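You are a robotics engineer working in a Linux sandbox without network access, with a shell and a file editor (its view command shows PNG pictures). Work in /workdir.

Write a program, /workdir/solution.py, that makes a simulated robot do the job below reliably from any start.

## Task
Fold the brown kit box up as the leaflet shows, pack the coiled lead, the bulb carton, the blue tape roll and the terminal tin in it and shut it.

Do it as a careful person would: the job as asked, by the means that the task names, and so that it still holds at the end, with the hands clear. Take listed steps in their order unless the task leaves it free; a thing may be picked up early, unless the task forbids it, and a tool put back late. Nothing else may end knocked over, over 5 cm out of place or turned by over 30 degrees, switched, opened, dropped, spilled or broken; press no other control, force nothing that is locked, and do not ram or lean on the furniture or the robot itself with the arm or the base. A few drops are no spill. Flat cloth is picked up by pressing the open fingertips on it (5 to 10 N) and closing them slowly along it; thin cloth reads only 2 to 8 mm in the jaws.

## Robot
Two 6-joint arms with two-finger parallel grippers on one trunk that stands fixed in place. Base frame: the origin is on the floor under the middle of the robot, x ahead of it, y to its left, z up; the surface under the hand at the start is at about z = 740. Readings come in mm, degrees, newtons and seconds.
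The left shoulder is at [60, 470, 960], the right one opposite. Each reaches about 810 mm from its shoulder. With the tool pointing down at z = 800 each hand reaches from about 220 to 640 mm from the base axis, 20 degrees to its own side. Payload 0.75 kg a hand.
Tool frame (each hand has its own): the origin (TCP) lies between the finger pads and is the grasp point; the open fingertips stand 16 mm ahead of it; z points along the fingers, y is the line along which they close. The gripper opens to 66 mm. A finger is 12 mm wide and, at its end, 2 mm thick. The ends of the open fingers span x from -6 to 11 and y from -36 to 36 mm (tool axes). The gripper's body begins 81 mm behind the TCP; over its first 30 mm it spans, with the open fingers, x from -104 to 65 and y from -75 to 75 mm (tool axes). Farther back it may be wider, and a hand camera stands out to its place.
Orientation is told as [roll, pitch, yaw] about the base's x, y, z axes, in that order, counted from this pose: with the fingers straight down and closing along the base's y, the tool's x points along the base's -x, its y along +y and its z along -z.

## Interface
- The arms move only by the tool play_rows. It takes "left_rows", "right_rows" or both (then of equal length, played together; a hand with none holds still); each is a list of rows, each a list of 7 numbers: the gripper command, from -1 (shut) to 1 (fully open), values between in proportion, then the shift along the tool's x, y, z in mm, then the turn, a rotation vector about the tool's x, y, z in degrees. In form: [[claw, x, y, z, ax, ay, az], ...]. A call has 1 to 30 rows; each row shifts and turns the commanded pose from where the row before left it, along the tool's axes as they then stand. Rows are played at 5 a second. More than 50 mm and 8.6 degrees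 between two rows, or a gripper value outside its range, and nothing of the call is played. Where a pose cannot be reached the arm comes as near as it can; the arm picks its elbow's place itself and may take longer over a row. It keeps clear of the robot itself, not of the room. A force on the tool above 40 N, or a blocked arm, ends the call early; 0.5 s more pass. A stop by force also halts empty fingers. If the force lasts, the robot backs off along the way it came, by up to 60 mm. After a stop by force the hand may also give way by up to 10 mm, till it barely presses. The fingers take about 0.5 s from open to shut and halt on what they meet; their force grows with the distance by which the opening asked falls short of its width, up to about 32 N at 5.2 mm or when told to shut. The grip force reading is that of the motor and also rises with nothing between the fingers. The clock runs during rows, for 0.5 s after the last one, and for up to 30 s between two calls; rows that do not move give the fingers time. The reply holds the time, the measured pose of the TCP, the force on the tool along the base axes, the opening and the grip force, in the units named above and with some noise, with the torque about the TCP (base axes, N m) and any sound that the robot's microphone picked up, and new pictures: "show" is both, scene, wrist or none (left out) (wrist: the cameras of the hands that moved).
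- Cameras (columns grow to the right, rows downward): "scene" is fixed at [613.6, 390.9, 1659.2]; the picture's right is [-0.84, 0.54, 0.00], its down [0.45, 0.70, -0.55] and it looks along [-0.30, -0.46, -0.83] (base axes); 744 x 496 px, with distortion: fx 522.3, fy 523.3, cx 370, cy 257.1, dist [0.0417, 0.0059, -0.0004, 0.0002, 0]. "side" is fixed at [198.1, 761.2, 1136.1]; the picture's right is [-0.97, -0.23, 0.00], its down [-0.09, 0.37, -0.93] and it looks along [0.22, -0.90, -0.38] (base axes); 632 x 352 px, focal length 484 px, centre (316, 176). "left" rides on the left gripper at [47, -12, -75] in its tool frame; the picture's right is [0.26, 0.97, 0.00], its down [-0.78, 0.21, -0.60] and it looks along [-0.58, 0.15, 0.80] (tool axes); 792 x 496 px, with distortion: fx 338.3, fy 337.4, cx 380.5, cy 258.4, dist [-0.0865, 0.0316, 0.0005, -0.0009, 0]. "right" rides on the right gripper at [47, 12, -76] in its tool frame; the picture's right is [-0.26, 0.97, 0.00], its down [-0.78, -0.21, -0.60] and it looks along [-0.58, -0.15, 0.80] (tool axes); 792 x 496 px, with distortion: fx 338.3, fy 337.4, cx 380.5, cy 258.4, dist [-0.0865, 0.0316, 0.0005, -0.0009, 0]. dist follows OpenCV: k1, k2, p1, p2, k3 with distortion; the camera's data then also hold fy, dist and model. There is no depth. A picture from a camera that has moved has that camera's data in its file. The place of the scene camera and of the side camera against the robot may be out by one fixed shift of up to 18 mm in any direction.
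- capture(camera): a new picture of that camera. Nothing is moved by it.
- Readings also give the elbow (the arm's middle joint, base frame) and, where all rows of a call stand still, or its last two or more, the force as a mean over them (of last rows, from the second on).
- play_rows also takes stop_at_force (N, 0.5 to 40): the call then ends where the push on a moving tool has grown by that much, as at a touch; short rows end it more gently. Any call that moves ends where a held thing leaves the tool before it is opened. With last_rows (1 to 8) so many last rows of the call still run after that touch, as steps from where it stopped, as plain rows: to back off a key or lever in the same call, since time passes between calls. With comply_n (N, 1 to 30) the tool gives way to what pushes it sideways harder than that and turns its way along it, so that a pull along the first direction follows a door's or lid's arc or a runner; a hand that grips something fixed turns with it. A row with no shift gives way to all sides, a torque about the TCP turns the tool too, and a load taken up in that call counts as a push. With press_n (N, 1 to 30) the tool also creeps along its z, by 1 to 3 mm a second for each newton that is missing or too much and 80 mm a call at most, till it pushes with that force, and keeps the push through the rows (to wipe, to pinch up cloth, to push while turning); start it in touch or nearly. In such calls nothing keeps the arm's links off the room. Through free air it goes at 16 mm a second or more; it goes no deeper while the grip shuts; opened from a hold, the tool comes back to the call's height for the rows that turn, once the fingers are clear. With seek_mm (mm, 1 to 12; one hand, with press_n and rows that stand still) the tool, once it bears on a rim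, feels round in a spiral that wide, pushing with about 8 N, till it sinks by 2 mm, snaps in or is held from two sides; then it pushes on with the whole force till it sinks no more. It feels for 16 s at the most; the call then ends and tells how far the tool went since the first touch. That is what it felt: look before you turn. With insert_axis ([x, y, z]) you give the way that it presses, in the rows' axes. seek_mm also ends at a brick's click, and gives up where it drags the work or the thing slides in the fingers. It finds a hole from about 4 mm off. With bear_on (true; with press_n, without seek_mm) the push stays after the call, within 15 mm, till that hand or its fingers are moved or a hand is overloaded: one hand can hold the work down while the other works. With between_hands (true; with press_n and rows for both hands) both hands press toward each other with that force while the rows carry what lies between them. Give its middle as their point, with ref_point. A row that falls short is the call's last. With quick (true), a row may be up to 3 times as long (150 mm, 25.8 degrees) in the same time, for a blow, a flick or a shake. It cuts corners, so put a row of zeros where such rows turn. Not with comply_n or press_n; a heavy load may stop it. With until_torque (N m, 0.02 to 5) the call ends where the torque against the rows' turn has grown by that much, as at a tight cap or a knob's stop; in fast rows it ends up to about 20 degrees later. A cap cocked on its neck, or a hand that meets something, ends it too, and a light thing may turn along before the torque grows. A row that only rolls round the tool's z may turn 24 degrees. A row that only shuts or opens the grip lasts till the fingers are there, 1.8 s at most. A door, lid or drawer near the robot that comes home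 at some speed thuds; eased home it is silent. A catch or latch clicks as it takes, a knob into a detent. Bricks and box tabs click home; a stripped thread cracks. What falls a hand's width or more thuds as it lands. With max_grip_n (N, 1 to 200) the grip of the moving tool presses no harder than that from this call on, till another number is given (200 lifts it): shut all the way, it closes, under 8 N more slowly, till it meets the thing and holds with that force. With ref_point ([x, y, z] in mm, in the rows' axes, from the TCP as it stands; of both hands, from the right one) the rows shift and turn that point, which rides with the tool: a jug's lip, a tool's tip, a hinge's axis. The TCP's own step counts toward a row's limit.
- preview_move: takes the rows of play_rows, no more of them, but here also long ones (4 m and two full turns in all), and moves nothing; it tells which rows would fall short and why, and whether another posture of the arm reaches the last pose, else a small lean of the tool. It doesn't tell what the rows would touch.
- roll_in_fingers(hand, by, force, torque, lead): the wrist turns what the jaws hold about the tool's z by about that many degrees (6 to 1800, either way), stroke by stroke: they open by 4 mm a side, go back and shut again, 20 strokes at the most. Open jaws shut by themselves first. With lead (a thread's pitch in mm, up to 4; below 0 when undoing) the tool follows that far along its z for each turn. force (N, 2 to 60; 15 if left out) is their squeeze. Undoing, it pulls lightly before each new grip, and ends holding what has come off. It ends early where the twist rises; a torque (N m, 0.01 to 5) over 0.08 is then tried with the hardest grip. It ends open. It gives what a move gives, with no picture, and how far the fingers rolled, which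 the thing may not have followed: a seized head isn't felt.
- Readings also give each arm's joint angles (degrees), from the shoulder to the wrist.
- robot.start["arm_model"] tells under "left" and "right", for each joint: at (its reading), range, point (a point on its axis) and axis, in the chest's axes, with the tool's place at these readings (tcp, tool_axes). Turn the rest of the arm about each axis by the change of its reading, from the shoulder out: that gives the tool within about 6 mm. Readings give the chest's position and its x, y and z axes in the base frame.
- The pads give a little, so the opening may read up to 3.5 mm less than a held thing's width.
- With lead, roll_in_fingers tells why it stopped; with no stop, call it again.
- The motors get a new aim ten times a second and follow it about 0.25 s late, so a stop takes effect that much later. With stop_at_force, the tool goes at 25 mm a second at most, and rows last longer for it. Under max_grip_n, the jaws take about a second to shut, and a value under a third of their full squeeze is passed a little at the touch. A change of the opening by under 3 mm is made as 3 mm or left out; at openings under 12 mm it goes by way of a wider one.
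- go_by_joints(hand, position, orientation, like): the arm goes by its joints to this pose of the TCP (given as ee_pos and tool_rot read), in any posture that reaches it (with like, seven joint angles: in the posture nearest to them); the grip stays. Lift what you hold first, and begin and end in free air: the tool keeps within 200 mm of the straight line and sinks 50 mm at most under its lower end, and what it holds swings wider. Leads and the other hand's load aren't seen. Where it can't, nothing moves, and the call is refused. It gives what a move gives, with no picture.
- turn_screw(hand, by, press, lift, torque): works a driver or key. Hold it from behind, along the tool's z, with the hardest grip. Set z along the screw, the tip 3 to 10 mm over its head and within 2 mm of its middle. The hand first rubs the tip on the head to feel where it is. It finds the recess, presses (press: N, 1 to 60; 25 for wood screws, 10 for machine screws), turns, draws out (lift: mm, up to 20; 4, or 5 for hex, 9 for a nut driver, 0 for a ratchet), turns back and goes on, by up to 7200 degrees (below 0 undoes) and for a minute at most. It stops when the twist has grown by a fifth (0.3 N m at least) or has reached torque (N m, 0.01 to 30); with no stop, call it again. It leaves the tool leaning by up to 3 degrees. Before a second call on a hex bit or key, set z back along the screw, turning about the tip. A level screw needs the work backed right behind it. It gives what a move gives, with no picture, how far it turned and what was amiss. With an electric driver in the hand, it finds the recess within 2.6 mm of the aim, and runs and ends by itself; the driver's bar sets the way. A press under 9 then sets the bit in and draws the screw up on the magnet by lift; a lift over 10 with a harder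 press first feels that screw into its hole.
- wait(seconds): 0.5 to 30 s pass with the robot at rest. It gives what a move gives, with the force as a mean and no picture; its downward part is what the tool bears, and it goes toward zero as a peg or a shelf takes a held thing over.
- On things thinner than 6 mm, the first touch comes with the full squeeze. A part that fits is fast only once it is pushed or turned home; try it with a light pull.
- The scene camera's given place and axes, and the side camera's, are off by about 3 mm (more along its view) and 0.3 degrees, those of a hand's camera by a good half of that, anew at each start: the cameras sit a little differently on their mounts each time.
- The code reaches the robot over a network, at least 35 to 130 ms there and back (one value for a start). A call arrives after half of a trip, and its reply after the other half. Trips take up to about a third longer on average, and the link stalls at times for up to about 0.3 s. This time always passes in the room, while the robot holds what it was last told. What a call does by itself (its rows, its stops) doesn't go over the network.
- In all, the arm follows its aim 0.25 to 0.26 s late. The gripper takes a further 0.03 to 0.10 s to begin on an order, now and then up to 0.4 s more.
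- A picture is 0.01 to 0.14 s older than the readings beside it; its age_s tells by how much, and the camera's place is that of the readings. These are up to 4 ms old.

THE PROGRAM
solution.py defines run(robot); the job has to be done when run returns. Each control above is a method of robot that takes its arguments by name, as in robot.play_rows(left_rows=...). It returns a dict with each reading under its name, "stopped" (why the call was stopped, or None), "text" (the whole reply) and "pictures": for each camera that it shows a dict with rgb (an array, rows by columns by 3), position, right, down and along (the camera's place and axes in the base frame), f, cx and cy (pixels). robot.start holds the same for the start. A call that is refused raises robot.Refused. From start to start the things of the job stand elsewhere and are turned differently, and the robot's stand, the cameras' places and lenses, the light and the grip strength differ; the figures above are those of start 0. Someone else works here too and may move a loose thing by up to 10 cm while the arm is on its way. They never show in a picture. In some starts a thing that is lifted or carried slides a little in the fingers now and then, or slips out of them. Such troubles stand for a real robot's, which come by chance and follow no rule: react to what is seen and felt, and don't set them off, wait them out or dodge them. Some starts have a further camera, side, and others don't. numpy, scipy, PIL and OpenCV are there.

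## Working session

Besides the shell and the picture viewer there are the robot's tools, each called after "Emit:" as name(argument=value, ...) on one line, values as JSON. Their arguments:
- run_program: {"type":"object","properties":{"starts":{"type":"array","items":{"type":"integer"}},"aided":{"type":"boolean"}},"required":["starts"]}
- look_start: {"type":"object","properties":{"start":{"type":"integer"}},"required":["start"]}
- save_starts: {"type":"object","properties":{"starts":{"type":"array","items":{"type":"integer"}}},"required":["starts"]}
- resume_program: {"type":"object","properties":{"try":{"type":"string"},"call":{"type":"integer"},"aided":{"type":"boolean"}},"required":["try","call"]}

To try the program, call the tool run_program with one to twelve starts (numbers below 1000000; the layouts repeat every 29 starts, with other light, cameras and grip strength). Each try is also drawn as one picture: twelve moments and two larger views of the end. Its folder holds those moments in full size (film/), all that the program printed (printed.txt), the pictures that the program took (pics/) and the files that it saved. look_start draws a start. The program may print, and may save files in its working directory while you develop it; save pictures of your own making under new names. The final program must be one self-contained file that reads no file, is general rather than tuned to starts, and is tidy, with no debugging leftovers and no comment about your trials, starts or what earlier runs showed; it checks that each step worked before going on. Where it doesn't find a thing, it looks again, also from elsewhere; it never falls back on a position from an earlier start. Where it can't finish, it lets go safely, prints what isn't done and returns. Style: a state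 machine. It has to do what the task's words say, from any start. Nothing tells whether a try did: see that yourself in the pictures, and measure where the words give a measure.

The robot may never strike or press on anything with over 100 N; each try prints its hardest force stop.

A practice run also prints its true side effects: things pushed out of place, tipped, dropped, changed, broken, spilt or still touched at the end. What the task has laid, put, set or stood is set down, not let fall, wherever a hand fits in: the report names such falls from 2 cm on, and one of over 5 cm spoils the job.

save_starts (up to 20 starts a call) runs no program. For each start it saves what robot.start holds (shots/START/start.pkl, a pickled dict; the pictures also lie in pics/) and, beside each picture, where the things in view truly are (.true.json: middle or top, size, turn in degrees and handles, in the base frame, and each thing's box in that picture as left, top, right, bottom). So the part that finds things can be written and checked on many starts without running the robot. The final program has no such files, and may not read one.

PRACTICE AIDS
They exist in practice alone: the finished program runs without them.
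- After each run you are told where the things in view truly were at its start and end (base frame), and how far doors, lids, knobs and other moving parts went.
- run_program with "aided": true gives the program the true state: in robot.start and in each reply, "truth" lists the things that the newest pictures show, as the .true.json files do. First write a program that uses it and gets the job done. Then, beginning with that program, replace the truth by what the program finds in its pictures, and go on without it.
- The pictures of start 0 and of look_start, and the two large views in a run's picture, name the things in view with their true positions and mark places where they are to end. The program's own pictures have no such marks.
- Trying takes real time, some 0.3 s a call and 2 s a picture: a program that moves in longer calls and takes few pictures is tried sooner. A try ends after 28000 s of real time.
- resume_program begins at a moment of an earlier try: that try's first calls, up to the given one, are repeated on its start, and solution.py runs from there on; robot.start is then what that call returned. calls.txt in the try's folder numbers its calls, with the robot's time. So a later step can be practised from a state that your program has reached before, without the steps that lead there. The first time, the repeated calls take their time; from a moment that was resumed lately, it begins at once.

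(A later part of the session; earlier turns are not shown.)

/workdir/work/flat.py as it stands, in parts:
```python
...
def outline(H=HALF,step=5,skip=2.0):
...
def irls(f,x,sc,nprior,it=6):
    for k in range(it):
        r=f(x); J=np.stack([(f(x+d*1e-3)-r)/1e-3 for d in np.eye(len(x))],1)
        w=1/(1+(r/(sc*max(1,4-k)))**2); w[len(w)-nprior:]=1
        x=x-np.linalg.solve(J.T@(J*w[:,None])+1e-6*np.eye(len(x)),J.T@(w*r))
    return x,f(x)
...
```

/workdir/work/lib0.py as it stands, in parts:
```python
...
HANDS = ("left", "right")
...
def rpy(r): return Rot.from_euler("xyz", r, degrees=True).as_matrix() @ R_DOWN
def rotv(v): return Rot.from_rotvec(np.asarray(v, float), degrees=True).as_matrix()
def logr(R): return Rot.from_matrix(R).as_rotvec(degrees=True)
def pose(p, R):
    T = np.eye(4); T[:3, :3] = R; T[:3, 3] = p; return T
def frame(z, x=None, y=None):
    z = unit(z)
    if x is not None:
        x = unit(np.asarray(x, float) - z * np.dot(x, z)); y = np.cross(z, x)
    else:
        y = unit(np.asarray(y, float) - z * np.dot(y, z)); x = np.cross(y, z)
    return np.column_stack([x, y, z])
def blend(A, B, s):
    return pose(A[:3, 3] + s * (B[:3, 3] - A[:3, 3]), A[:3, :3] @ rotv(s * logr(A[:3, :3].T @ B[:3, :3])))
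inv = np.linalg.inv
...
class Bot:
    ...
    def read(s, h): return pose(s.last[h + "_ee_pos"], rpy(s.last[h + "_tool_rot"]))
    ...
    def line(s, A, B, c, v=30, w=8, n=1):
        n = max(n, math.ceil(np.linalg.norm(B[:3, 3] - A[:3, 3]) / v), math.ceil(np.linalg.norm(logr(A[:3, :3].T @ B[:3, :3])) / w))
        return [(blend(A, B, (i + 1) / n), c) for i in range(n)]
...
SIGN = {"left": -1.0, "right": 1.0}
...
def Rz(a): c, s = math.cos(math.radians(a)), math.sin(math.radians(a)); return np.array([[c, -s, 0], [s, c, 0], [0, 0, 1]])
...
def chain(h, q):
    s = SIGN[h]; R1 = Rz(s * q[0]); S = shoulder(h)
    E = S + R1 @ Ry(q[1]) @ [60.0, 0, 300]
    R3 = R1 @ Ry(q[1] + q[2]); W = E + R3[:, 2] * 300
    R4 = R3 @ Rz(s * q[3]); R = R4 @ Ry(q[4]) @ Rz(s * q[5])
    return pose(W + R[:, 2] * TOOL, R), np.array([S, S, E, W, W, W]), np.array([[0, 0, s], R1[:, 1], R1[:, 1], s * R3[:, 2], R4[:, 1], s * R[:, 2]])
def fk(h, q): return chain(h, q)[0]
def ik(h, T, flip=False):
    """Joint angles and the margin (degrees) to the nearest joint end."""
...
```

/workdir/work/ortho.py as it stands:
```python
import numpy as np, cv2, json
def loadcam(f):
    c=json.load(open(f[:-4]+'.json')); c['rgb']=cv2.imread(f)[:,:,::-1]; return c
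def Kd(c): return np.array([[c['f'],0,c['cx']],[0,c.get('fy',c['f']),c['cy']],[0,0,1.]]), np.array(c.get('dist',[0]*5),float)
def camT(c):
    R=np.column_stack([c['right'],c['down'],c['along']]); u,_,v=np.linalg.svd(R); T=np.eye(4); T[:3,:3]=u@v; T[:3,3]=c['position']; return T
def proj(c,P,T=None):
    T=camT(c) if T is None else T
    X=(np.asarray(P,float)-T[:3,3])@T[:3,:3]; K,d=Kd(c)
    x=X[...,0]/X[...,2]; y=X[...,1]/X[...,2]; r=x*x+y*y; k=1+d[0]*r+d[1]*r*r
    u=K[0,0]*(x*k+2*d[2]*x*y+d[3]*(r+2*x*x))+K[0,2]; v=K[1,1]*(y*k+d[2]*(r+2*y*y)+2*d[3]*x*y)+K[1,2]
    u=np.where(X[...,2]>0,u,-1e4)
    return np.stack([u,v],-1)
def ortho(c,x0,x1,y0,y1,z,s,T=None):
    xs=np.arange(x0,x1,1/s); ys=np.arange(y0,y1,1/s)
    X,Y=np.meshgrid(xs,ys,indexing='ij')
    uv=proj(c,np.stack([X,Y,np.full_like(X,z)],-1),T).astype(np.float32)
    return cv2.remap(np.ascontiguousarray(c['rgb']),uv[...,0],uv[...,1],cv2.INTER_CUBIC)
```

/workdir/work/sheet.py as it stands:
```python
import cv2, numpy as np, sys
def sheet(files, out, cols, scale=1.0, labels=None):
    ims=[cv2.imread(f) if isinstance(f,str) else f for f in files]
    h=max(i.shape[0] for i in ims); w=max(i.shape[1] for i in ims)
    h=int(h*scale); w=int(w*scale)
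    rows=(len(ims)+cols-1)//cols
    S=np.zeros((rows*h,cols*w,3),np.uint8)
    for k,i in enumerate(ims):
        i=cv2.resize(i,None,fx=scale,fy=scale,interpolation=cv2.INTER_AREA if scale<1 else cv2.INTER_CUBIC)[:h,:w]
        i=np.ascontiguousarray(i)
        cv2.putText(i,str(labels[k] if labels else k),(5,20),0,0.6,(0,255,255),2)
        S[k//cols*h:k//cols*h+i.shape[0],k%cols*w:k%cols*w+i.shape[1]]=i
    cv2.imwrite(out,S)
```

View /workdir/work/a.png

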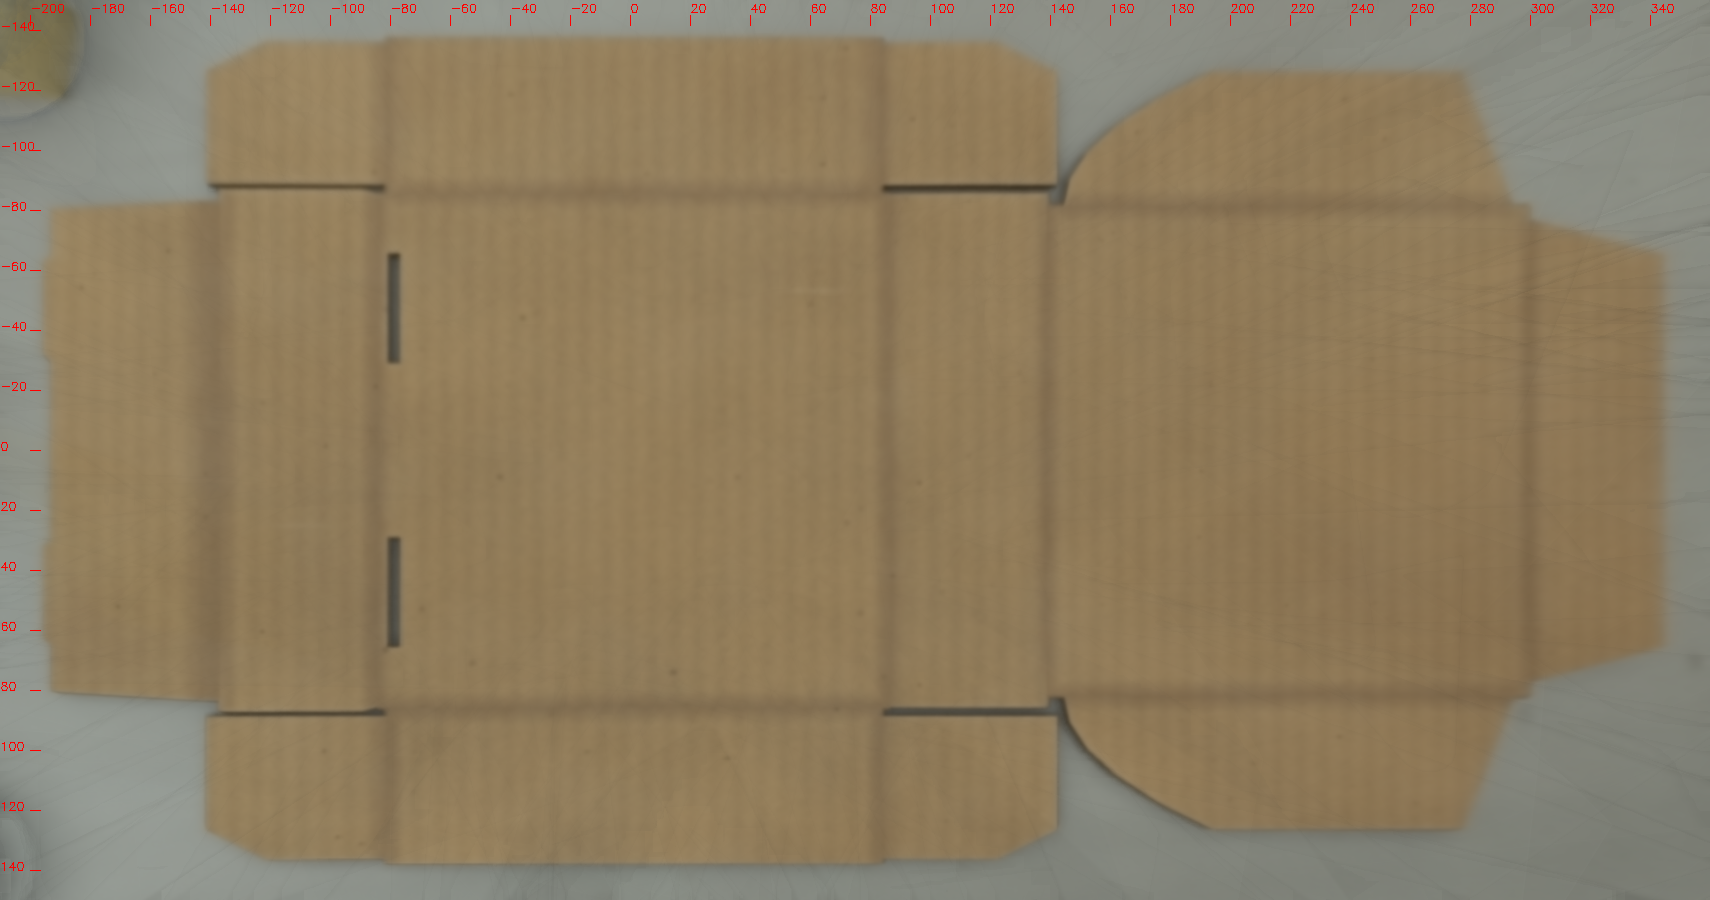

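```bash
cd /workdir; cat > work/errm.py <<'E'
from flat import *
np.set_printoptions(precision=2)
out=pickle.load(open('work/cal2.pkl','rb'))
for h in HANDS:
    Ms=[inv(o['read'])@camT(o['c']) for o in out if o['h']==h]
    print(h,np.mean([m[:3,3] for m in Ms],0),np.std([m[:3,3] for m in Ms],0),np.mean([logr(m[:3,:3]) for m in Ms],0),np.std([logr(m[:3,:3]) for m in Ms],0))
def grav(h,q):
    T,P,A=chain(h,q); S,E,W=P[0],P[2],P[3]
    cs=[((S+E)/2,0.8,1),((E+W)/2,0.9,2),(W+T[:3,:3]@[-12,0,95],0.9,5)]
    return np.array([sum(m*np.cross((c-P[j])/1000,[0,0,-9.81])@A[j] for c,m,k in cs if k>=j) for j in range(6)])
import itertools
for run,h in itertools.product(sorted({o['run'] for o in out}),HANDS):
    O=[o for o in out if o['run']==run and o['h']==h]
    Q=[ik(h,o['read'])[0] for o in O]; G=[grav(h,q) for q in Q]
    print(run,h)
    for mode in ('off','comp','comp+back','all'):
        def f(x,ret=False):
            r=[];E=[]
            for o,q,g in zip(O,Q,G):
                dq=x[:6].copy()
                if mode!='off': dq+=x[6:12]*g
                if 'back' in mode or mode=='all': dq+=x[12:18]*np.tanh(g/0.03)
                B=pose([x[24],x[25],0],Rz(x[26]))
                Tw=fk(h,q+dq)
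                if mode=='all': Tw[:3,3]+=Tw[:3,2]*x[27]+[0,0,x[28]]
                Tc=inv(o['Tb']@B)@Tw@inv(o['read'])@camT(o['c'])@pose(x[18:21],rotv(x[21:24]))
                ok=o['ok']; r.append(((proj(o['c'],o['P'][ok],Tc)-o['e'][ok])*o['m'][ok]).sum(1)[::3])
                M=inv(camT(o['c']))@o['read']
                E.append((Tc@M)[:3,3]-(o['Tc']@M)[:3,3])
            if ret: return np.array(E),np.concatenate(r)
            return np.r_[np.concatenate(r),x/np.r_[[3]*6,[2]*6,[1]*6,[1]*3,[.2]*3,.5,.5,.3,3,3]*2]
        x,r=irls(f,np.zeros(29),2,29,5); E,r=f(x,True)
        print('  ',mode.ljust(10),'px %.2f'%np.median(abs(r)),'tcp rms',np.sqrt((E**2).mean(0)),*(('\n     off',x[:6],'comp',x[6:12],'back',x[12:18],'\n     cam',x[18:24],x[24:]) if mode=='comp+back' else ()))
E
python3 work/errm.py
```

```text
left [ 47.26 -12.49 -74.62] [0.6  0.6  0.31] [-31.17 -23.99  72.49] [0.06 0.07 0.09]
right [ 47.01  12.33 -74.98] [0.98 0.99 0.47] [-25.69 -33.41 100.81] [0.08 0.08 0.08]
runs/004_start10 left
   off        px 0.42 tcp rms [1.35 1.1  0.61]
   comp       px 0.40 tcp rms [1.53 1.21 0.7 ]
   comp+back  px 0.38 tcp rms [1.43 1.22 0.71] 
     off [ 0.44  1.17 -1.02 -2.25  0.52 -0.52] comp [ 0.   -0.04  0.12 -0.26 -0.05 -0.09] back [ 0.    0.13 -0.11 -0.08 -0.13 -0.04] 
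     cam [-0.3   0.57  3.48  0.12  0.15  0.13] [ 0.62 -0.98 -0.53  0.    0.  ]
   all        px 0.37 tcp rms [1.24 0.85 0.63]
runs/004_start10 right
   off        px 0.44 tcp rms [1.81 1.62 1.02]
   comp       px 0.45 tcp rms [1.79 1.51 0.96]
   comp+back  px 0.44 tcp rms [1.79 1.51 0.95] 
     off [-1.38 -0.09 -0.18  2.57  1.39 -1.69] comp [ 0.   -0.02  0.01  0.2   0.13 -0.47] back [ 0.   -0.01 -0.02 -0.02 -0.01 -0.02] 
     cam [ 0.75 -1.09  1.1  -0.19  0.1   0.03] [ 0.16 -0.31 -1.08  0.    0.  ]
   all        px 0.42 tcp rms [1.95 1.24 0.89]
runs/004_start12 left
   off        px 0.52 tcp rms [1.47 1.3  0.95]
   comp       px 0.49 tcp rms [1.19 1.3  0.88]
   comp+back  px 0.43 tcp rms [1.19 1.31 0.9 ] 
     off [ 1.01 -0.56 -0.27 -0.53 -2.19 -2.73] comp [ 0.    0.02  0.22  0.42 -0.44  0.93] back [ 0.   -0.06 -0.03  0.05  0.09 -0.06] 
     cam [-0.67 -0.75 -0.67 -0.03  0.05  0.09] [-0.75  0.71 -0.15  0.    0.  ]
   all        px 0.42 tcp rms [1.19 1.29 0.88]
runs/004_start12 right
   off        px 0.39 tcp rms [ 8.79  1.62 15.94]
   comp       px 0.35 tcp rms [ 8.77  1.51 15.96]
   comp+back  px 0.35 tcp rms [ 8.76  1.48 15.96] 
     off [-0.27 -0.54  0.74  1.03 -0.37 -1.5 ] comp [ 0.    0.02 -0.08  0.25  0.05 -0.33] back [ 0.   -0.06  0.08 -0.05  0.   -0.06] 
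     cam [ 0.7  -2.33 -0.46  0.06  0.1   0.04] [-0.27 -0.35  0.09  0.    0.  ]
   all        px 0.34 tcp rms [ 8.68  1.2  15.89]
runs/004_start5 left
   off        px 0.34 tcp rms [1.16 0.76 0.62]
   comp       px 0.32 tcp rms [1.19 0.78 0.57]
   comp+back  px 0.32 tcp rms [1.18 0.8  0.56] 
     off [-0.19  0.33 -0.74  0.72  0.2   0.84] comp [ 0.   -0.02  0.18 -0.05 -0.19  0.66] back [ 0.    0.04 -0.08 -0.03 -0.03 -0.09] 
     cam [ 1.49  1.46  3.02 -0.2   0.16  0.04] [ 0.64 -0.83 -0.04  0.    0.  ]
   all        px 0.30 tcp rms [1.15 0.82 0.56]
runs/004_start5 right
   off        px 0.44 tcp rms [1.07 1.36 0.82]
   comp       px 0.39 tcp rms [0.99 1.34 0.79]
   comp+back  px 0.39 tcp rms [0.97 1.34 0.74] 
     off [ 0.47 -0.26  0.29 -0.32 -1.54 -1.05] comp [ 0.    0.    0.1   0.36 -0.41 -0.24] back [ 0.   -0.03  0.03 -0.05  0.04 -0.04] 
     cam [ 0.19 -1.43  0.92 -0.21  0.09  0.05] [-0.6  -0.66  0.38  0.    0.  ]
   all        px 0.38 tcp rms [1.   1.15 0.71]
```

```bash
cd /workdir; cat > work/fric.py <<'E'
from flat import *
import glob
np.set_printoptions(precision=2)
for run in sorted(glob.glob('runs/004_*')):
    log=pickle.load(open(run+'/log.pkl','rb'))
    for h in HANDS:
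        D=[];prev=None;M=[]
        for tag,r,cmd in log:
            if h in r['pictures']:
                qc=ik(h,cmd[h])[0]; qr=ik(h,pose(r[h+'_ee_pos'],rpy(r[h+'_tool_rot'])))[0]
                M.append((inv(pose(r[h+'_ee_pos'],rpy(r[h+'_tool_rot'])))@camT(r['pictures'][h]))[:3,3])
                if prev is not None:
                    v=qc-ik(h,blend(prev,cmd[h],0.9))[0]; D.append((qr-qc,v))
            prev=cmd[h]
        D=np.array(D)
        print(run,h,'cam',np.mean(M,0),np.std(M,0))
        print('   up  ',np.array([[np.mean(D[D[:,1,j]>0.1,0,j]),np.std(D[D[:,1,j]>0.1,0,j])] for j in range(6)]).T.ravel())
        print('   down',np.array([[np.mean(D[D[:,1,j]<-0.1,0,j]),np.std(D[D[:,1,j]<-0.1,0,j])] for j in range(6)]).T.ravel())
E
python3 work/fric.py
```

```text
runs/004_start10 left cam [ 47.05 -12.72 -74.35] [0.7  0.37 0.28]
   up   [ 0.12  0.14 -0.62 -0.72 -0.05  0.14  0.22  0.51  0.17  0.31  0.47  0.36]
   down [ 0.12  1.43  0.11 -0.24  0.51  0.57  0.13  0.22  0.83  0.21  0.12  0.26]
runs/004_start10 right cam [ 46.51  13.21 -74.72] [0.9  0.81 0.55]
   up   [-0.12 -0.23 -0.7   0.13 -0.13 -0.31  0.16  0.34  0.42  0.26  0.41  0.24]
   down [-0.13  1.25  0.19  0.4   0.55 -0.02  0.16  0.41  0.71  0.17  0.3   0.22]
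runs/004_start12 left cam [ 47.32 -12.33 -74.74] [0.46 0.5  0.23]
   up   [ 0.16  0.33 -0.97 -0.97  0.35  0.1   0.21  0.96  0.51  0.48  0.9   0.5 ]
   down [ 0.21  1.65 -0.63 -0.43  0.72  0.64  0.14  0.43  1.76  0.32  0.47  0.54]
runs/004_start12 right cam [ 47.53  12.   -75.2 ] [0.71 0.86 0.31]
   up   [-0.07 -0.31 -0.78  0.05 -0.24 -0.13  0.15  0.43  0.28  0.15  0.28  0.2 ]
   down [0.05 1.06 0.63 0.27 0.59 0.27 0.11 0.35 0.35 0.22 0.32 0.35]
runs/004_start5 left cam [ 47.42 -12.41 -74.78] [0.55 0.77 0.22]
   up   [-0.04 -0.24 -0.53 -0.95 -0.13 -0.04  0.14  0.45  0.28  0.55  0.51  0.38]
   down [ 0.19  1.4   0.29 -0.33  0.3   0.77  0.22  0.29  0.66  0.13  0.27  0.56]
runs/004_start5 right cam [ 47.    11.78 -75.03] [1.01 0.58 0.37]
   up   [-0.09 -0.37 -0.37 -0.22 -0.19 -0.25  0.09  0.41  0.17  0.24  0.39  0.17]
   down [0.01 1.19 0.43 0.24 0.3  0.26 0.11 0.25 0.65 0.15 0.34 0.23]
```

```bash
cd /workdir; python3 - <<'E'
import sys; sys.path.insert(0,'work')
from flat import *
out=pickle.load(open('work/cal2.pkl','rb'))
ims=[]
for run in sorted({o['run'] for o in out}):
  for h in HANDS:
    O=[o for o in out if o['run']==run and o['h']==h]
    c=dict(O[0]['c']); c['rgb']=np.median([o['c']['rgb'] for o in O],0).astype(np.uint8)
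    M=inv(O[0]['read'])@camT(c); M[:3,3]=[47.2,12.3*SIGN[h],-74.8]
    for y in (33,-33):
        X,Z=np.meshgrid(np.arange(-40,40,.25),np.arange(-70,30,.25))
        uv=proj(c,np.stack([X,np.full_like(X,y),Z],-1),M).astype(np.float32)
        im=cv2.remap((255*(c['rgb']/255.)**0.5).astype(np.uint8),uv[...,0],uv[...,1],cv2.INTER_CUBIC)[:,:,::-1].copy()
        for x in range(-40,40,10): cv2.line(im,((x+40)*4,0),((x+40)*4,400),(0,0,255 if x==0 else 120))
        for z in (-60,-40,-20,0,16): cv2.line(im,(0,(z+70)*4),(320,(z+70)*4),(0,0,255 if z==0 else 120))
        ims.append(im)
from sheet import sheet
sheet(ims,'work/s.png',4)
E
```

```text
(no output)
```

View /workdir/work/s.png

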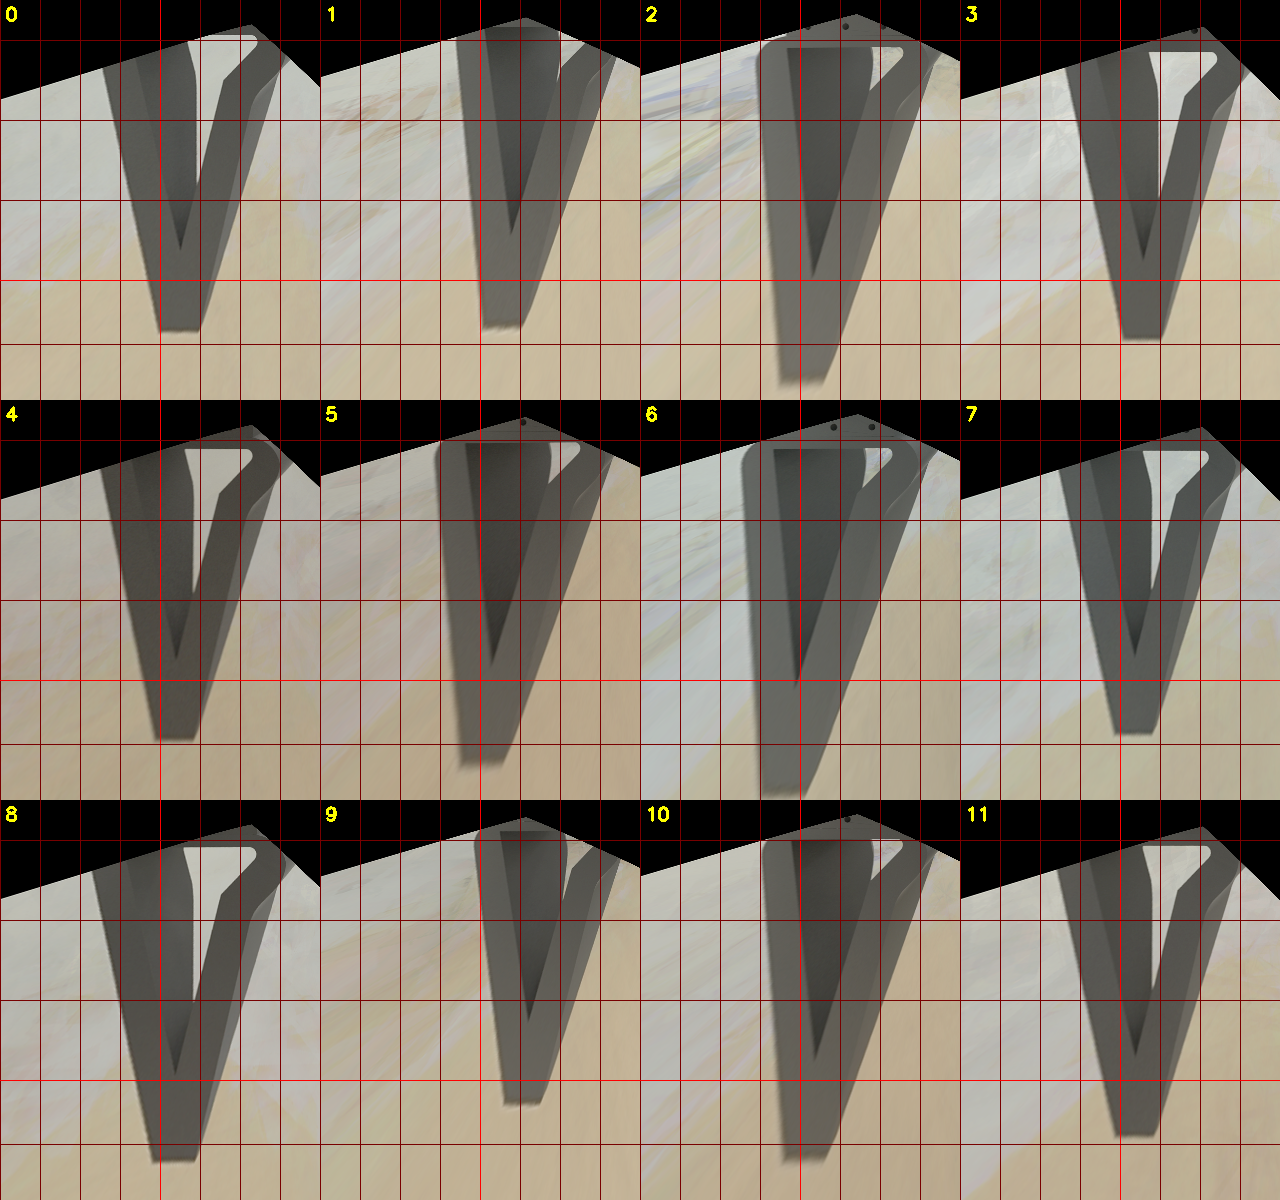

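```bash
cd /workdir; cat > work/fric.py <<'E'
from flat import *
import glob
np.set_printoptions(precision=2)
def grav(h,q):
    T,P,A=chain(h,q); S,E,W=P[0],P[2],P[3]
    cs=[((S+E)/2,0.8,1),((E+W)/2,0.9,2),(W+T[:3,:3]@[-12,0,95],0.9,5)]
    return np.array([sum(m*np.cross((c-P[j])/1000,[0,0,-9.81])@A[j] for c,m,k in cs if k>=j) for j in range(6)])
def jac(h,q):
    T,P,A=chain(h,q); return np.vstack([np.cross(A,(T[:3,3]-P)/1000).T,A.T])
import matplotlib
E
sed -i 's/^import matplotlib//' work/fric.py; cat >> work/fric.py <<'E'
for run in sorted(glob.glob('runs/004_*')):
    log=pickle.load(open(run+'/log.pkl','rb'))
    for h in HANDS:
        prev=None;S=[]
        for tag,r,cmd in log:
            if h in r['pictures'] and prev is not None:
                qr=ik(h,pose(r[h+'_ee_pos'],rpy(r[h+'_tool_rot'])))[0]
                Q=np.array([ik(h,blend(prev,cmd[h],s))[0] for s in np.linspace(0,1,20)])
                S.append((Q,qr,grav(h,qr),jac(h,qr).T@np.r_[r[h+'_contact_force'],r[h+'_moment']]))
            prev=cmd[h]
        print(run,h)
        E=np.array([s[1]-s[0][-1] for s in S]); TA=np.array([s[3] for s in S]); G=np.array([s[2] for s in S])
        for j in range(6):
            def f(x):
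                r=[]
                for k in range(1,len(S)):
                    Q,qr,g,ta=S[k]; q=S[k-1][1][j]
                    for i,qc in enumerate(Q[:,j]):
                        gg=S[k-1][2][j]+(g[j]-S[k-1][2][j])*i/19
                        w=abs(x[2]+x[3]*abs(gg)); c=qc+x[0]+x[1]*gg
                        q=min(max(q,c-w),c+w)
                    r.append(q-qr[j])
                return np.r_[r,x*0.1]
            x,r=irls(f,np.array([0,0,0.3,0]),0.2,4,10)
            A=np.c_[E[:,j],G[:,j],np.ones(len(E))]; k=np.linalg.lstsq(A,TA[:,j],rcond=None)[0]
            print('  j',j,'b,bg,f,fg',x,'rms %.2f'%r[:-4].std(),'g %.1f..%.1f'%(G[:,j].min(),G[:,j].max()),' kp Nm/deg',k,'res %.2f'%(A@k-TA[:,j]).std())
    if '12' in run: break
E
python3 work/fric.py
```

```text
runs/004_start10 left
  j 0 b,bg,f,fg [0.1  0.   0.03 0.  ] rms 0.18 g 0.0..0.0  kp Nm/deg [-0.48  0.    0.33] res 0.88
  j 1 b,bg,f,fg [-0.04  0.09  0.44  0.04] rms 0.29 g 6.9..10.2  kp Nm/deg [ 0.11 -0.08  1.18] res 1.04
  j 2 b,bg,f,fg [-0.19  0.02  1.61 -0.28] rms 0.58 g 3.5..4.3  kp Nm/deg [ 1.25  1.19 -4.53] res 2.24
  j 3 b,bg,f,fg [-0.55  0.29  0.33 -0.53] rms 0.27 g -0.4..0.5  kp Nm/deg [ 0.    0.22 -0.04] res 0.15
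  j 4 b,bg,f,fg [ 0.25 -0.04  0.41 -0.58] rms 0.34 g -0.0..0.5  kp Nm/deg [-1.28 -1.58  0.58] res 1.85
  j 5 b,bg,f,fg [0.5  0.64 0.18 0.16] rms 0.33 g -0.1..0.0  kp Nm/deg [-0.01 -0.61  0.  ] res 0.03
runs/004_start10 right
  j 0 b,bg,f,fg [-0.14  0.    0.01  0.  ] rms 0.17 g 0.0..0.0  kp Nm/deg [-0.28  0.   -0.44] res 0.80
  j 1 b,bg,f,fg [-1.02  0.19  0.89 -0.01] rms 0.29 g 5.5..9.6  kp Nm/deg [-0.27  0.07  0.17] res 0.54
  j 2 b,bg,f,fg [ 0.34 -0.11  0.47 -0.02] rms 0.57 g 3.4..4.1  kp Nm/deg [  1.96   5.58 -20.32] res 1.88
  j 3 b,bg,f,fg [ 0.18 -0.54  0.3  -0.2 ] rms 0.20 g -0.5..0.4  kp Nm/deg [0.1  0.21 0.11] res 0.20
  j 4 b,bg,f,fg [ 0.14 -1.17  0.35  0.47] rms 0.44 g -0.2..0.4  kp Nm/deg [-1.61 -2.73  0.66] res 1.67
  j 5 b,bg,f,fg [-0.14  0.55  0.18 -0.99] rms 0.22 g -0.0..0.1  kp Nm/deg [ 0.01 -0.02 -0.  ] res 0.03
runs/004_start12 left
  j 0 b,bg,f,fg [0.13 0.   0.06 0.  ] rms 0.15 g 0.0..0.0  kp Nm/deg [-0.11  0.    0.2 ] res 0.74
  j 1 b,bg,f,fg [-0.95  0.21 -0.28  0.15] rms 0.73 g 6.3..10.5  kp Nm/deg [-0.21  0.3  -2.17] res 0.76
  j 2 b,bg,f,fg [ 0.54 -0.24 -0.72  0.29] rms 1.34 g 3.4..4.3  kp Nm/deg [ 0.47  2.06 -7.56] res 2.62
  j 3 b,bg,f,fg [-0.59 -0.18  0.42 -0.91] rms 0.40 g -0.5..0.4  kp Nm/deg [-0.07  0.27 -0.11] res 0.19
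  j 4 b,bg,f,fg [ 0.65 -1.02  0.66 -1.03] rms 0.78 g -0.0..0.5  kp Nm/deg [-0.62 -7.38  1.91] res 1.84
  j 5 b,bg,f,fg [ 0.37 -0.45  0.12 -0.1 ] rms 0.55 g -0.1..0.0  kp Nm/deg [-0.01 -0.27 -0.01] res 0.03
runs/004_start12 right
  j 0 b,bg,f,fg [-0.01  0.    0.05  0.  ] rms 0.14 g 0.0..0.0  kp Nm/deg [-0.13  0.    0.13] res 0.79
  j 1 b,bg,f,fg [-0.85  0.16  0.11  0.1 ] rms 0.16 g 6.1..10.0  kp Nm/deg [-0.43  0.11 -0.27] res 0.76
  j 2 b,bg,f,fg [-0.61  0.14  1.37 -0.19] rms 0.33 g 3.7..4.2  kp Nm/deg [ 3.26  1.68 -6.26] res 1.26
  j 3 b,bg,f,fg [ 0.15 -0.18  0.3  -0.98] rms 0.16 g -0.5..0.5  kp Nm/deg [ 0.19  0.1  -0.01] res 0.18
  j 4 b,bg,f,fg [ 0.11  0.82  0.57 -0.64] rms 0.23 g -0.1..0.5  kp Nm/deg [-2.99  1.04  0.43] res 1.26
  j 5 b,bg,f,fg [ 0.08  1.1   0.2  -0.33] rms 0.28 g -0.1..0.1  kp Nm/deg [0.06 0.06 0.01] res 0.04
```

```bash
cd /workdir; mkdir -p src; cat > src/a_core.py <<'E'
import math

import cv2
import numpy as np
from scipy.ndimage import map_coordinates
from scipy.spatial.transform import Rotation

# ---------------------------------------------------------------- geometry (mm, degrees)

inv = np.linalg.inv
norm = np.linalg.norm
UP = np.array([0.0, 0.0, 1.0])


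def vec(*v):
    return np.array(v, float)


def unit(v):
    return np.asarray(v, float) / norm(v)


def cosd(a):
    return math.cos(math.radians(a))


def sind(a):
    return math.sin(math.radians(a))


def atand(y, x):
    return math.degrees(math.atan2(y, x))


def wrap(a):
    return (a + 180.0) % 360.0 - 180.0


def rx(a):
    return np.array([[1, 0, 0], [0, cosd(a), -sind(a)], [0, sind(a), cosd(a)]])


def ry(a):
    return np.array([[cosd(a), 0, sind(a)], [0, 1, 0], [-sind(a), 0, cosd(a)]])


def rz(a):
    return np.array([[cosd(a), -sind(a), 0], [sind(a), cosd(a), 0], [0, 0, 1]])


def turn(v):
    return cv2.Rodrigues(np.radians(np.asarray(v, float)))[0]


def turn_of(R):
    return Rotation.from_matrix(R).as_rotvec(degrees=True)


def pose(p, R=None):
    T = np.eye(4)
    T[:3, 3] = p
    if R is not None:
        T[:3, :3] = R
    return T


def apply(T, points):
    return np.asarray(points, float) @ T[:3, :3].T + T[:3, 3]


def shifted(T, *v):
    return pose(vec(*v)) @ T


def blend(A, B, s):
    return pose(A[:3, 3] + s * (B[:3, 3] - A[:3, 3]), A[:3, :3] @ turn(s * turn_of(A[:3, :3].T @ B[:3, :3])))


def robust_fit(residuals, x, spread, scale, rounds=5):
    """Gauss-Newton with Cauchy weights; spread is the prior's deviation of each unknown from 0."""
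    x = np.array(x, float)
    prior = 1.0 / np.asarray(spread, float) ** 2
    for k in range(rounds):
        r = residuals(x)
        J = np.stack([(residuals(x + d) - r) * 1e3 for d in np.eye(len(x)) * 1e-3], 1)
        w = 1.0 / (1.0 + (r / (scale * max(1, 3 - k))) ** 2)
        H = J.T @ (J * w[:, None]) + np.diag(prior)
        x -= np.linalg.solve(H, J.T @ (w * r) + prior * x)
    return x, residuals(x), np.sqrt(np.diag(inv(H)))


# ---------------------------------------------------------------- the arms

HANDS = ("left", "right")
SIGN = {"left": -1.0, "right": 1.0}
JOINT_MIN = vec(-175, -104, 2, -175, -105, -175)
JOINT_MAX = vec(175, 70, 178, 175, 126, 175)
UPPER_ARM, FOREARM, WRIST_TO_TCP = vec(60, 0, 300), 300.0, 199.7
TIP = pose([2.5, 0, 16])  # the middle between the finger ends; all hand poses below are of this point
OPEN = 66.0


def shoulder(hand):
    return vec(60, -470 * SIGN[hand], 960)


def forward(hand, q):
    s = SIGN[hand]
    base = rz(s * q[0])
    fore = base @ ry(q[1] + q[2])
    R = fore @ rz(s * q[3]) @ ry(q[4]) @ rz(s * q[5])
    wrist = shoulder(hand) + base @ ry(q[1]) @ UPPER_ARM + fore[:, 2] * FOREARM
    return pose(wrist + R[:, 2] * WRIST_TO_TCP, R) @ TIP


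def inverse(hand, T):
    """Joint angles for a hand pose, and their margin to the nearest limit."""
    s, upper, lean = SIGN[hand], norm(UPPER_ARM), atand(UPPER_ARM[0], UPPER_ARM[2])
    d = apply(T, -TIP[:3, 3] - UP * WRIST_TO_TCP) - shoulder(hand)
    yaw, reach = atand(d[1], d[0]), norm(d)
    bend = math.degrees(math.acos(np.clip((reach ** 2 - upper ** 2 - FOREARM ** 2) / (2 * upper * FOREARM), -1, 1)))
    lift = atand(norm(d[:2]), d[2]) - atand(FOREARM * sind(bend), upper + FOREARM * cosd(bend)) - lean
    M = (rz(yaw) @ ry(lift + bend + lean)).T @ T[:3, :3]
    q = vec(s * yaw, lift, bend + lean, s * atand(M[1, 2], M[0, 2]),
            atand(norm(M[:2, 2]), M[2, 2]), s * atand(M[2, 1], -M[2, 0]))
    return q, min((q - JOINT_MIN).min(), (JOINT_MAX - q).min(), (upper + FOREARM - reach) / 2, q[4] - 3)


def read_pose(reply, hand):
    R = Rotation.from_euler("xyz", reply[hand + "_tool_rot"], degrees=True).as_matrix() @ np.diag([-1.0, 1.0, -1.0])
    return pose(reply[hand + "_ee_pos"], R) @ TIP


class Trouble(Exception):
    """A step didn't go as planned."""


class Arm:
    """One arm: its calibration, its aim, and the command that makes up for the joints' friction."""

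    FRICTION = vec(0.05, 0.75, 0.6, 0.2, 0.3, 0.2)

    def __init__(self, hand, reply):
        self.hand = hand
        self.offset = np.zeros(6)  # true joint angles less their readings
        self.mount = np.eye(4)  # true camera pose in the frame of the given one
        self.lag = vec(0, 0.5, 0, 0, 0.15, 0)  # readings less the command, friction aside
        self.slack = np.zeros(6)  # which way each joint last moved, from -1 to 1
        self.gap = min(OPEN, reply[hand + "_gripper_width"])
        self.note(reply)
        self.restart(self.reading)

    def note(self, reply):
        self.reading = read_pose(reply, self.hand)
        self.q = inverse(self.hand, self.reading)[0]
        self.width = reply[self.hand + "_gripper_width"]

    def restart(self, sent):
        self.sent, self.aim, self.q_aim = sent, self.at, self.q.copy()

    @property
    def at(self):
        return forward(self.hand, self.q + self.offset)

    def row(self, aim, gap, nudge=None):
        q, margin = inverse(self.hand, aim)
        if margin < 0.3:
            raise Trouble(f"the {self.hand} hand can't reach {np.round(aim[:3, 3])}")
        q -= self.offset
        self.slack = np.clip(self.slack + (q - self.q_aim if nudge is None else nudge) / 0.15, -1, 1)
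        sent = forward(self.hand, np.clip(q - self.lag + self.FRICTION * self.slack, JOINT_MIN + 0.2, JOINT_MAX - 0.2))
        step = TIP @ inv(self.sent) @ sent @ inv(TIP)
        self.sent, self.aim, self.q_aim, self.gap = sent, aim, q, gap
        return [2 * gap / OPEN - 1, *step[:3, 3].tolist(), *turn_of(step[:3, :3]).tolist()]


class Rig:
    """Both arms, moved by true hand poses."""

    def __init__(self, robot):
        self.robot, self.reply = robot, robot.start
        self.arm = {h: Arm(h, robot.start) for h in HANDS}
        self.sounds = []

    def note(self, reply):
        self.reply = reply
        for arm in self.arm.values():
            arm.note(reply)
        return reply

    def send(self, rows, **options):
        reply = self.note(self.robot.play_rows(**{h + "_rows": r for h, r in rows.items()}, **options))
        if reply["stopped"]:
            for h in rows:
                self.arm[h].restart(self.arm[h].reading)
            raise Trouble(reply["stopped"])
        return reply

    def move(self, speed=25.0, spin=6.0, gaps=None, **ways):
        """Moves the hands through their lists of poses, in step if the lists are equally long."""
        ways = {h: [self.arm[h].aim] + (w if isinstance(w, list) else [w]) for h, w in ways.items()}
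        legs = max(len(w) for w in ways.values()) - 1
        for w in ways.values():
            w += [w[-1]] * (legs + 1 - len(w))
        rows = {h: [] for h in ways}
        for k in range(legs):
            n = max(max(norm(w[k + 1][:3, 3] - w[k][:3, 3]) / speed,
                        norm(turn_of(w[k][:3, :3].T @ w[k + 1][:3, :3])) / spin) for w in ways.values())
            n = max(1, math.ceil(n - 1e-6))
            for h, w in ways.items():
                gap = (gaps or {}).get(h, self.arm[h].gap)
                rows[h] += [self.arm[h].row(blend(w[k], w[k + 1], (i + 1) / n), gap) for i in range(n)]
        for i in range(0, len(next(iter(rows.values()))), 30):
            self.send({h: r[i:i + 30] for h, r in rows.items()})

    def grip(self, hand, gap, rows=3, **options):
        self.arm[hand].gap = gap
        return self.send({hand: [[2 * gap / OPEN - 1] + [0.0] * 6] * rows}, **options)

    def miss(self, hand):
        return self.arm[hand].at[:3, 3] - self.arm[hand].aim[:3, 3]

    def settle(self, *hands, within=1.0, tries=5):
        """Corrects the command till the hands stand at their aims."""
        for _ in range(tries):
            rows = {}
            for h in hands:
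                arm = self.arm[h]
                if norm(self.miss(h)) > within:
                    short = arm.q_aim - arm.q
                    short[abs(short) < vec(0.03, 0.04, 0.05, 0.1, 0.1, 0.3)] = 0
                    arm.lag -= 0.6 * np.clip(short, -2, 2)
                    rows[h] = [arm.row(arm.aim, arm.gap, short), [2 * arm.gap / OPEN - 1] + [0.0] * 6]
            if not rows:
                break
            self.send(rows)

    def picture(self, camera):
        shot = self.robot.capture(camera=camera)["pictures"][camera]
        return View(camera, shot, self.arm.get(camera))
E
cat > src/b_vision.py <<'E'


# ---------------------------------------------------------------- pictures

TABLE_Z = 740.0
CARD = 1.5


class View:
    """One picture with its camera."""

    def __init__(self, name, shot, arm=None):
        self.name, self.rgb = name, np.asarray(shot["rgb"])
        self.smooth = cv2.GaussianBlur(self.rgb.astype(np.float32), (0, 0), 0.8)
        self.focal = vec(shot["f"], shot.get("fy", shot["f"]))
        self.centre = vec(shot["cx"], shot["cy"])
        self.dist = np.array(shot.get("dist", [0.0] * 5), float)
        u, _, v = np.linalg.svd(np.column_stack([shot["right"], shot["down"], shot["along"]]))
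        self.pose = self.given = pose(shot["position"], u @ v)
        if arm:
            self.q, self.on_hand = arm.q.copy(), inv(arm.reading) @ self.given
            self.pose = arm.at @ self.on_hand @ arm.mount

    def project(self, points, camera=None):
        camera = self.pose if camera is None else camera
        X = (np.asarray(points, float) - camera[:3, 3]) @ camera[:3, :3]
        depth = np.maximum(X[..., 2], 1e-3)
        x, y = np.clip(X[..., 0] / depth, -3, 3), np.clip(X[..., 1] / depth, -3, 3)
        k1, k2, p1, p2 = self.dist[:4]
        r = np.minimum(x * x + y * y, 2.5)
        k = 1 + k1 * r + k2 * r * r
        return np.stack([x * k + 2 * p1 * x * y + p2 * (r + 2 * x * x),
                         y * k + p1 * (r + 2 * y * y) + 2 * p2 * x * y], -1) * self.focal + self.centre

    def colours(self, uv):
        return np.stack([map_coordinates(self.smooth[..., k], [uv[..., 1], uv[..., 0]], order=1) for k in range(3)], -1)


HALF_OUTLINE = [(0, -193.3), (30, -193.3), (32, -195.8), (62, -195.8), (64, -193.3), (80.5, -193.3), (83.3, -143.1),
                (88.5, -141.3), (126.5, -141.3), (136.3, -122), (136.3, -83), (137.8, -82), (137.8, 82), (136.3, 83),
                (136.3, 122), (126.5, 142), (88.5, 142), (82.5, 144), (92, 146.5), (101, 153), (114.9, 171), (126.4, 193.3),
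                (126.4, 277.3), (82.2, 294.6), (77.2, 300.8), (65.5, 344.5), (0, 344.5)]


def outline_samples():
    points, normals = [], []
    for a, b in zip(np.array(HALF_OUTLINE[:-1]), np.array(HALF_OUTLINE[1:])):
        if norm(b - a) > 14:
            t = unit(b - a)
            for d in np.linspace(3, norm(b - a) - 3, int(norm(b - a) / 6)):
                for side in (1, -1):
                    points.append([side * (a[0] + d * t[0]), a[1] + d * t[1], CARD])
                    normals.append([side * t[1], -t[0], 0])
    return np.array(points), np.array(normals)


OUTLINE, OUTWARD = outline_samples()


def find_outline(view, camera, reach):
    """Where the flat blank's outline really is, for a camera pose in the blank's frame."""
    uv = view.project(OUTLINE, camera)
    along = view.project(OUTLINE + np.cross(UP, OUTWARD), camera) - uv
    across = along[:, ::-1] * [1, -1] / (norm(along, axis=1)[:, None] + 1e-9)
    across *= np.sign((across * (view.project(OUTLINE + OUTWARD, camera) - uv)).sum(1))[:, None]
    steps = np.arange(-reach - 3, reach + 3.01, 0.5)
    colour = view.colours(uv[:, None] + across[:, None] * steps[:, None])
    brown, light = colour[..., 0] - colour[..., 2], colour.mean(-1)
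    tint = brown / (light + 1)
    fall = (brown[:, :-4] - brown[:, 4:])[:, 4:-4]
    fall[(light[:, :-12] < 50) | (light[:, 12:] < 50) | (tint[:, :-12] - tint[:, 12:] < 0.17)] = 0
    k, i = np.clip(fall.argmax(1), 1, fall.shape[1] - 2), np.arange(len(uv))
    a, b, c = fall[i, k - 1], fall[i, k], fall[i, k + 1]
    found = (b > 9) & (b >= a) & (b >= c) & (a > 0) & (c > 0)
    offset = steps[k + 6] + 0.25 * (a - c) / (a - 2 * b + c - 1e-9)
    return OUTLINE[found], (uv + across * offset[:, None])[found], across[found]


def nudge(x):
    return pose(x[:3], turn(x[3:6]))


def lock_on(view, camera, reaches=(50, 30, 15, 8, 4)):
    """Fits a camera's pose in the blank's frame to the blank's outline."""
    x = np.zeros(6)
    for reach in reaches:
        points, uv, across = find_outline(view, camera @ nudge(x), reach)
        x, r, _ = robust_fit(lambda x: ((view.project(points, camera @ nudge(x)) - uv) * across).sum(1),
                             x, [20] * 3 + [4] * 3, max(0.6, reach / 6))
    good = abs(r) < 1.5
    return points[good], uv[good], across[good]


def calibrate(rig, views, box):
    """Fits the joints' offsets, the cameras' mounts and the blank's pose to pictures of the flat blank."""
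    edges = [lock_on(v, inv(box) @ v.pose) for v in views]
    shifts = {h: rig.arm[h].mount[:3, 3] for h in HANDS}

    def unpack(x):
        parts = {h: (x[12 * k:12 * k + 6], pose(shifts[h]) @ nudge(x[12 * k + 6:12 * k + 12])) for k, h in enumerate(HANDS)}
        return parts, box @ pose([x[24], x[25], 0], rz(x[26]))

    def residuals(x):
        parts, blank = unpack(x)
        out = []
        for v, (points, uv, across) in zip(views, edges):
            offset, mount = parts[v.name]
            camera = inv(blank) @ forward(v.name, v.q + offset) @ v.on_hand @ mount
            out.append(((v.project(points, camera) - uv) * across).sum(1) / 3)
        return np.concatenate(out)

    x, r, _ = robust_fit(residuals, np.zeros(27), ([1.5] * 6 + [MOUNT_SPREAD] * 3 + [0.2] * 3) * 2 + [20, 20, 3], 0.5, 7)
    parts, box = unpack(x)
    for h in HANDS:
        arm = rig.arm[h]
        arm.offset, arm.mount = parts[h]
        arm.aim = forward(h, arm.q_aim + arm.offset)
    return box, 3 * np.median(abs(r)), [len(e[0]) for e in edges]


MOUNT_SPREAD = 1.5
E
cat > work/tips.py <<'E'
import sys,pickle
exec(open('src/a_core.py').read()+open('src/b_vision.py').read())
np.set_printoptions(precision=2,suppress=True,linewidth=200)
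# finger edges: silhouettes of the two inner faces' tips
from sheet import sheet
ims=[]
for i in (0,1,2,3):
    st=pickle.load(open(f'shots/{i}/start.pkl','rb'))
    for h in HANDS:
        v=View(h,st['pictures'][h],Arm(h,st))
        for y in (33,-33):
            P=np.array([[-5,y,0],[5,y,0],[5,y*35/33,0],[-5,y*35/33,0]])
            uv=v.project(P,v.on_hand); c=uv.mean(0).astype(int)
            im=cv2.resize(v.rgb[c[1]-30:c[1]+30,c[0]-30:c[0]+30,::-1],None,fx=5,fy=5,interpolation=cv2.INTER_CUBIC)
            im=(255*(im/255.)**.5).astype(np.uint8)
            cv2.polylines(im,[((uv-c+30.5)*5).astype(np.int32)],True,(0,0,255))
            ims.append(im)
        print(v.on_hand[:3,3],st[h+'_gripper_width'])
sheet(ims,'work/s.png',4)
E
PYTHONPATH=work python3 work/tips.py
```

```text
Traceback (most recent call last):
  File "/workdir/work/tips.py", line 2, in <module>
    exec(open('src/a_core.py').read()+open('src/b_vision.py').read())
    ~~~~^^^^^^^^^^^^^^^^^^^^^^^^^^^^^^^^^^^^^^^^^^^^^^^^^^^^^^^^^^^^^
  File "<string>", line 3, in <module>
ModuleNotFoundError: No module named 'cv2'
```

View /workdir/work/s.png

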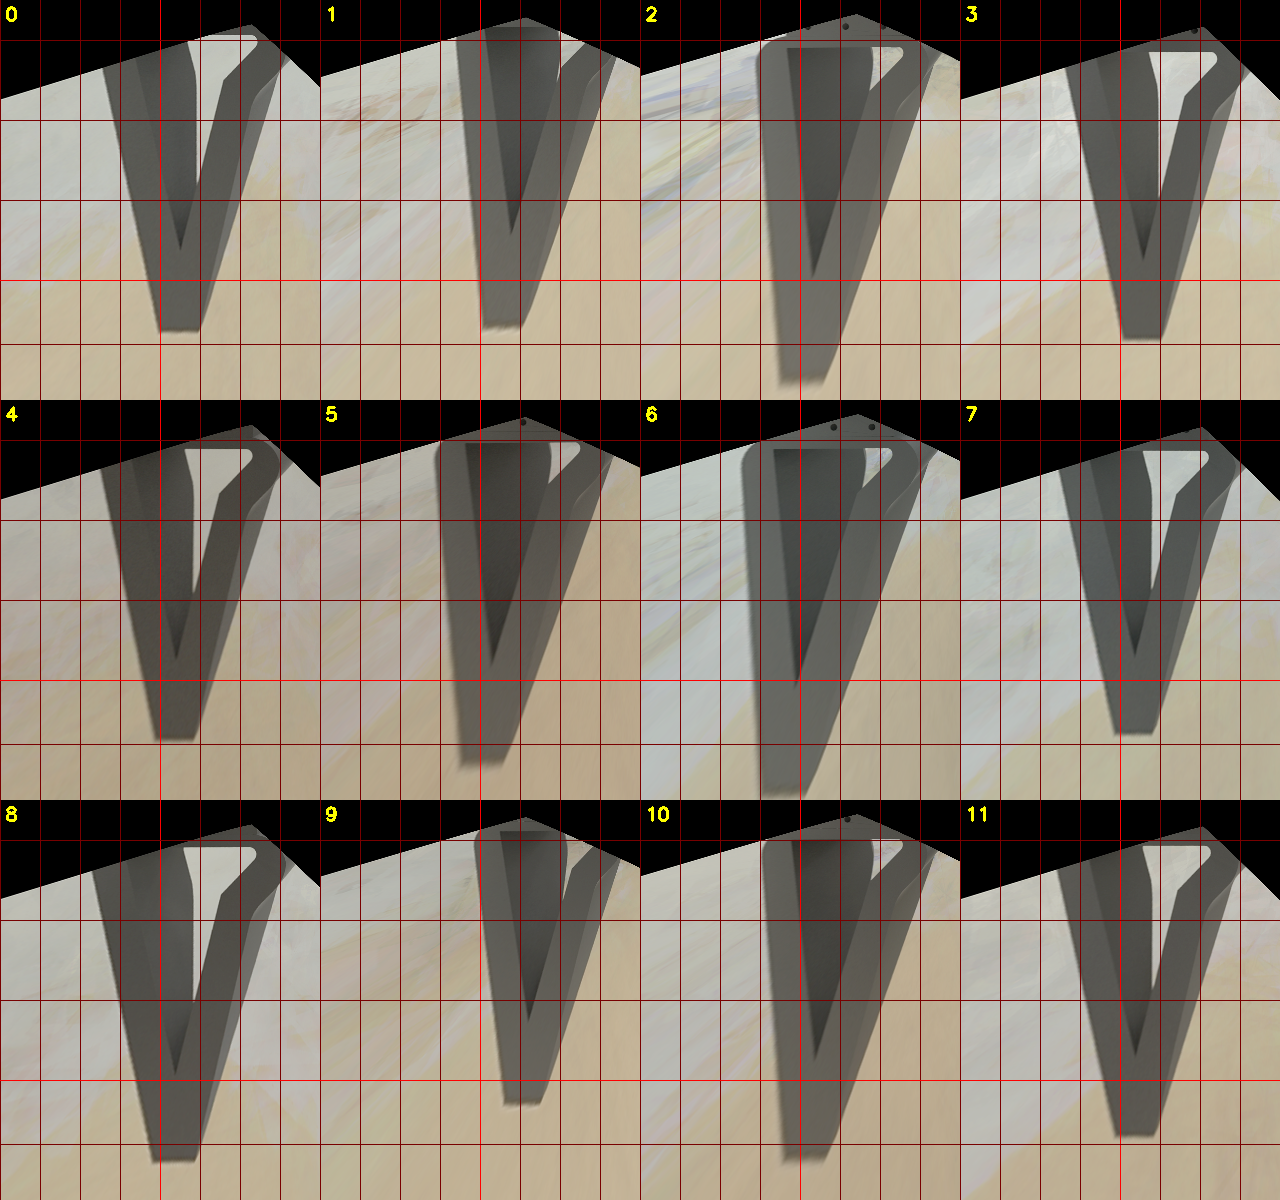

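```bash
cd /workdir; python3 work/tips.py
```

```text
[ 44.03 -12.94 -90.68] 66.0
[ 45.9   12.08 -91.11] 66.0
[ 44.19 -11.63 -90.44] 65.9
[ 43.56  11.13 -90.72] 65.9
[ 45.74 -13.59 -89.9 ] 66.1
[ 45.37  14.23 -90.86] 66.1
[ 43.62 -13.32 -90.12] 66.1
[ 46.53  11.89 -90.79] 66.1
```

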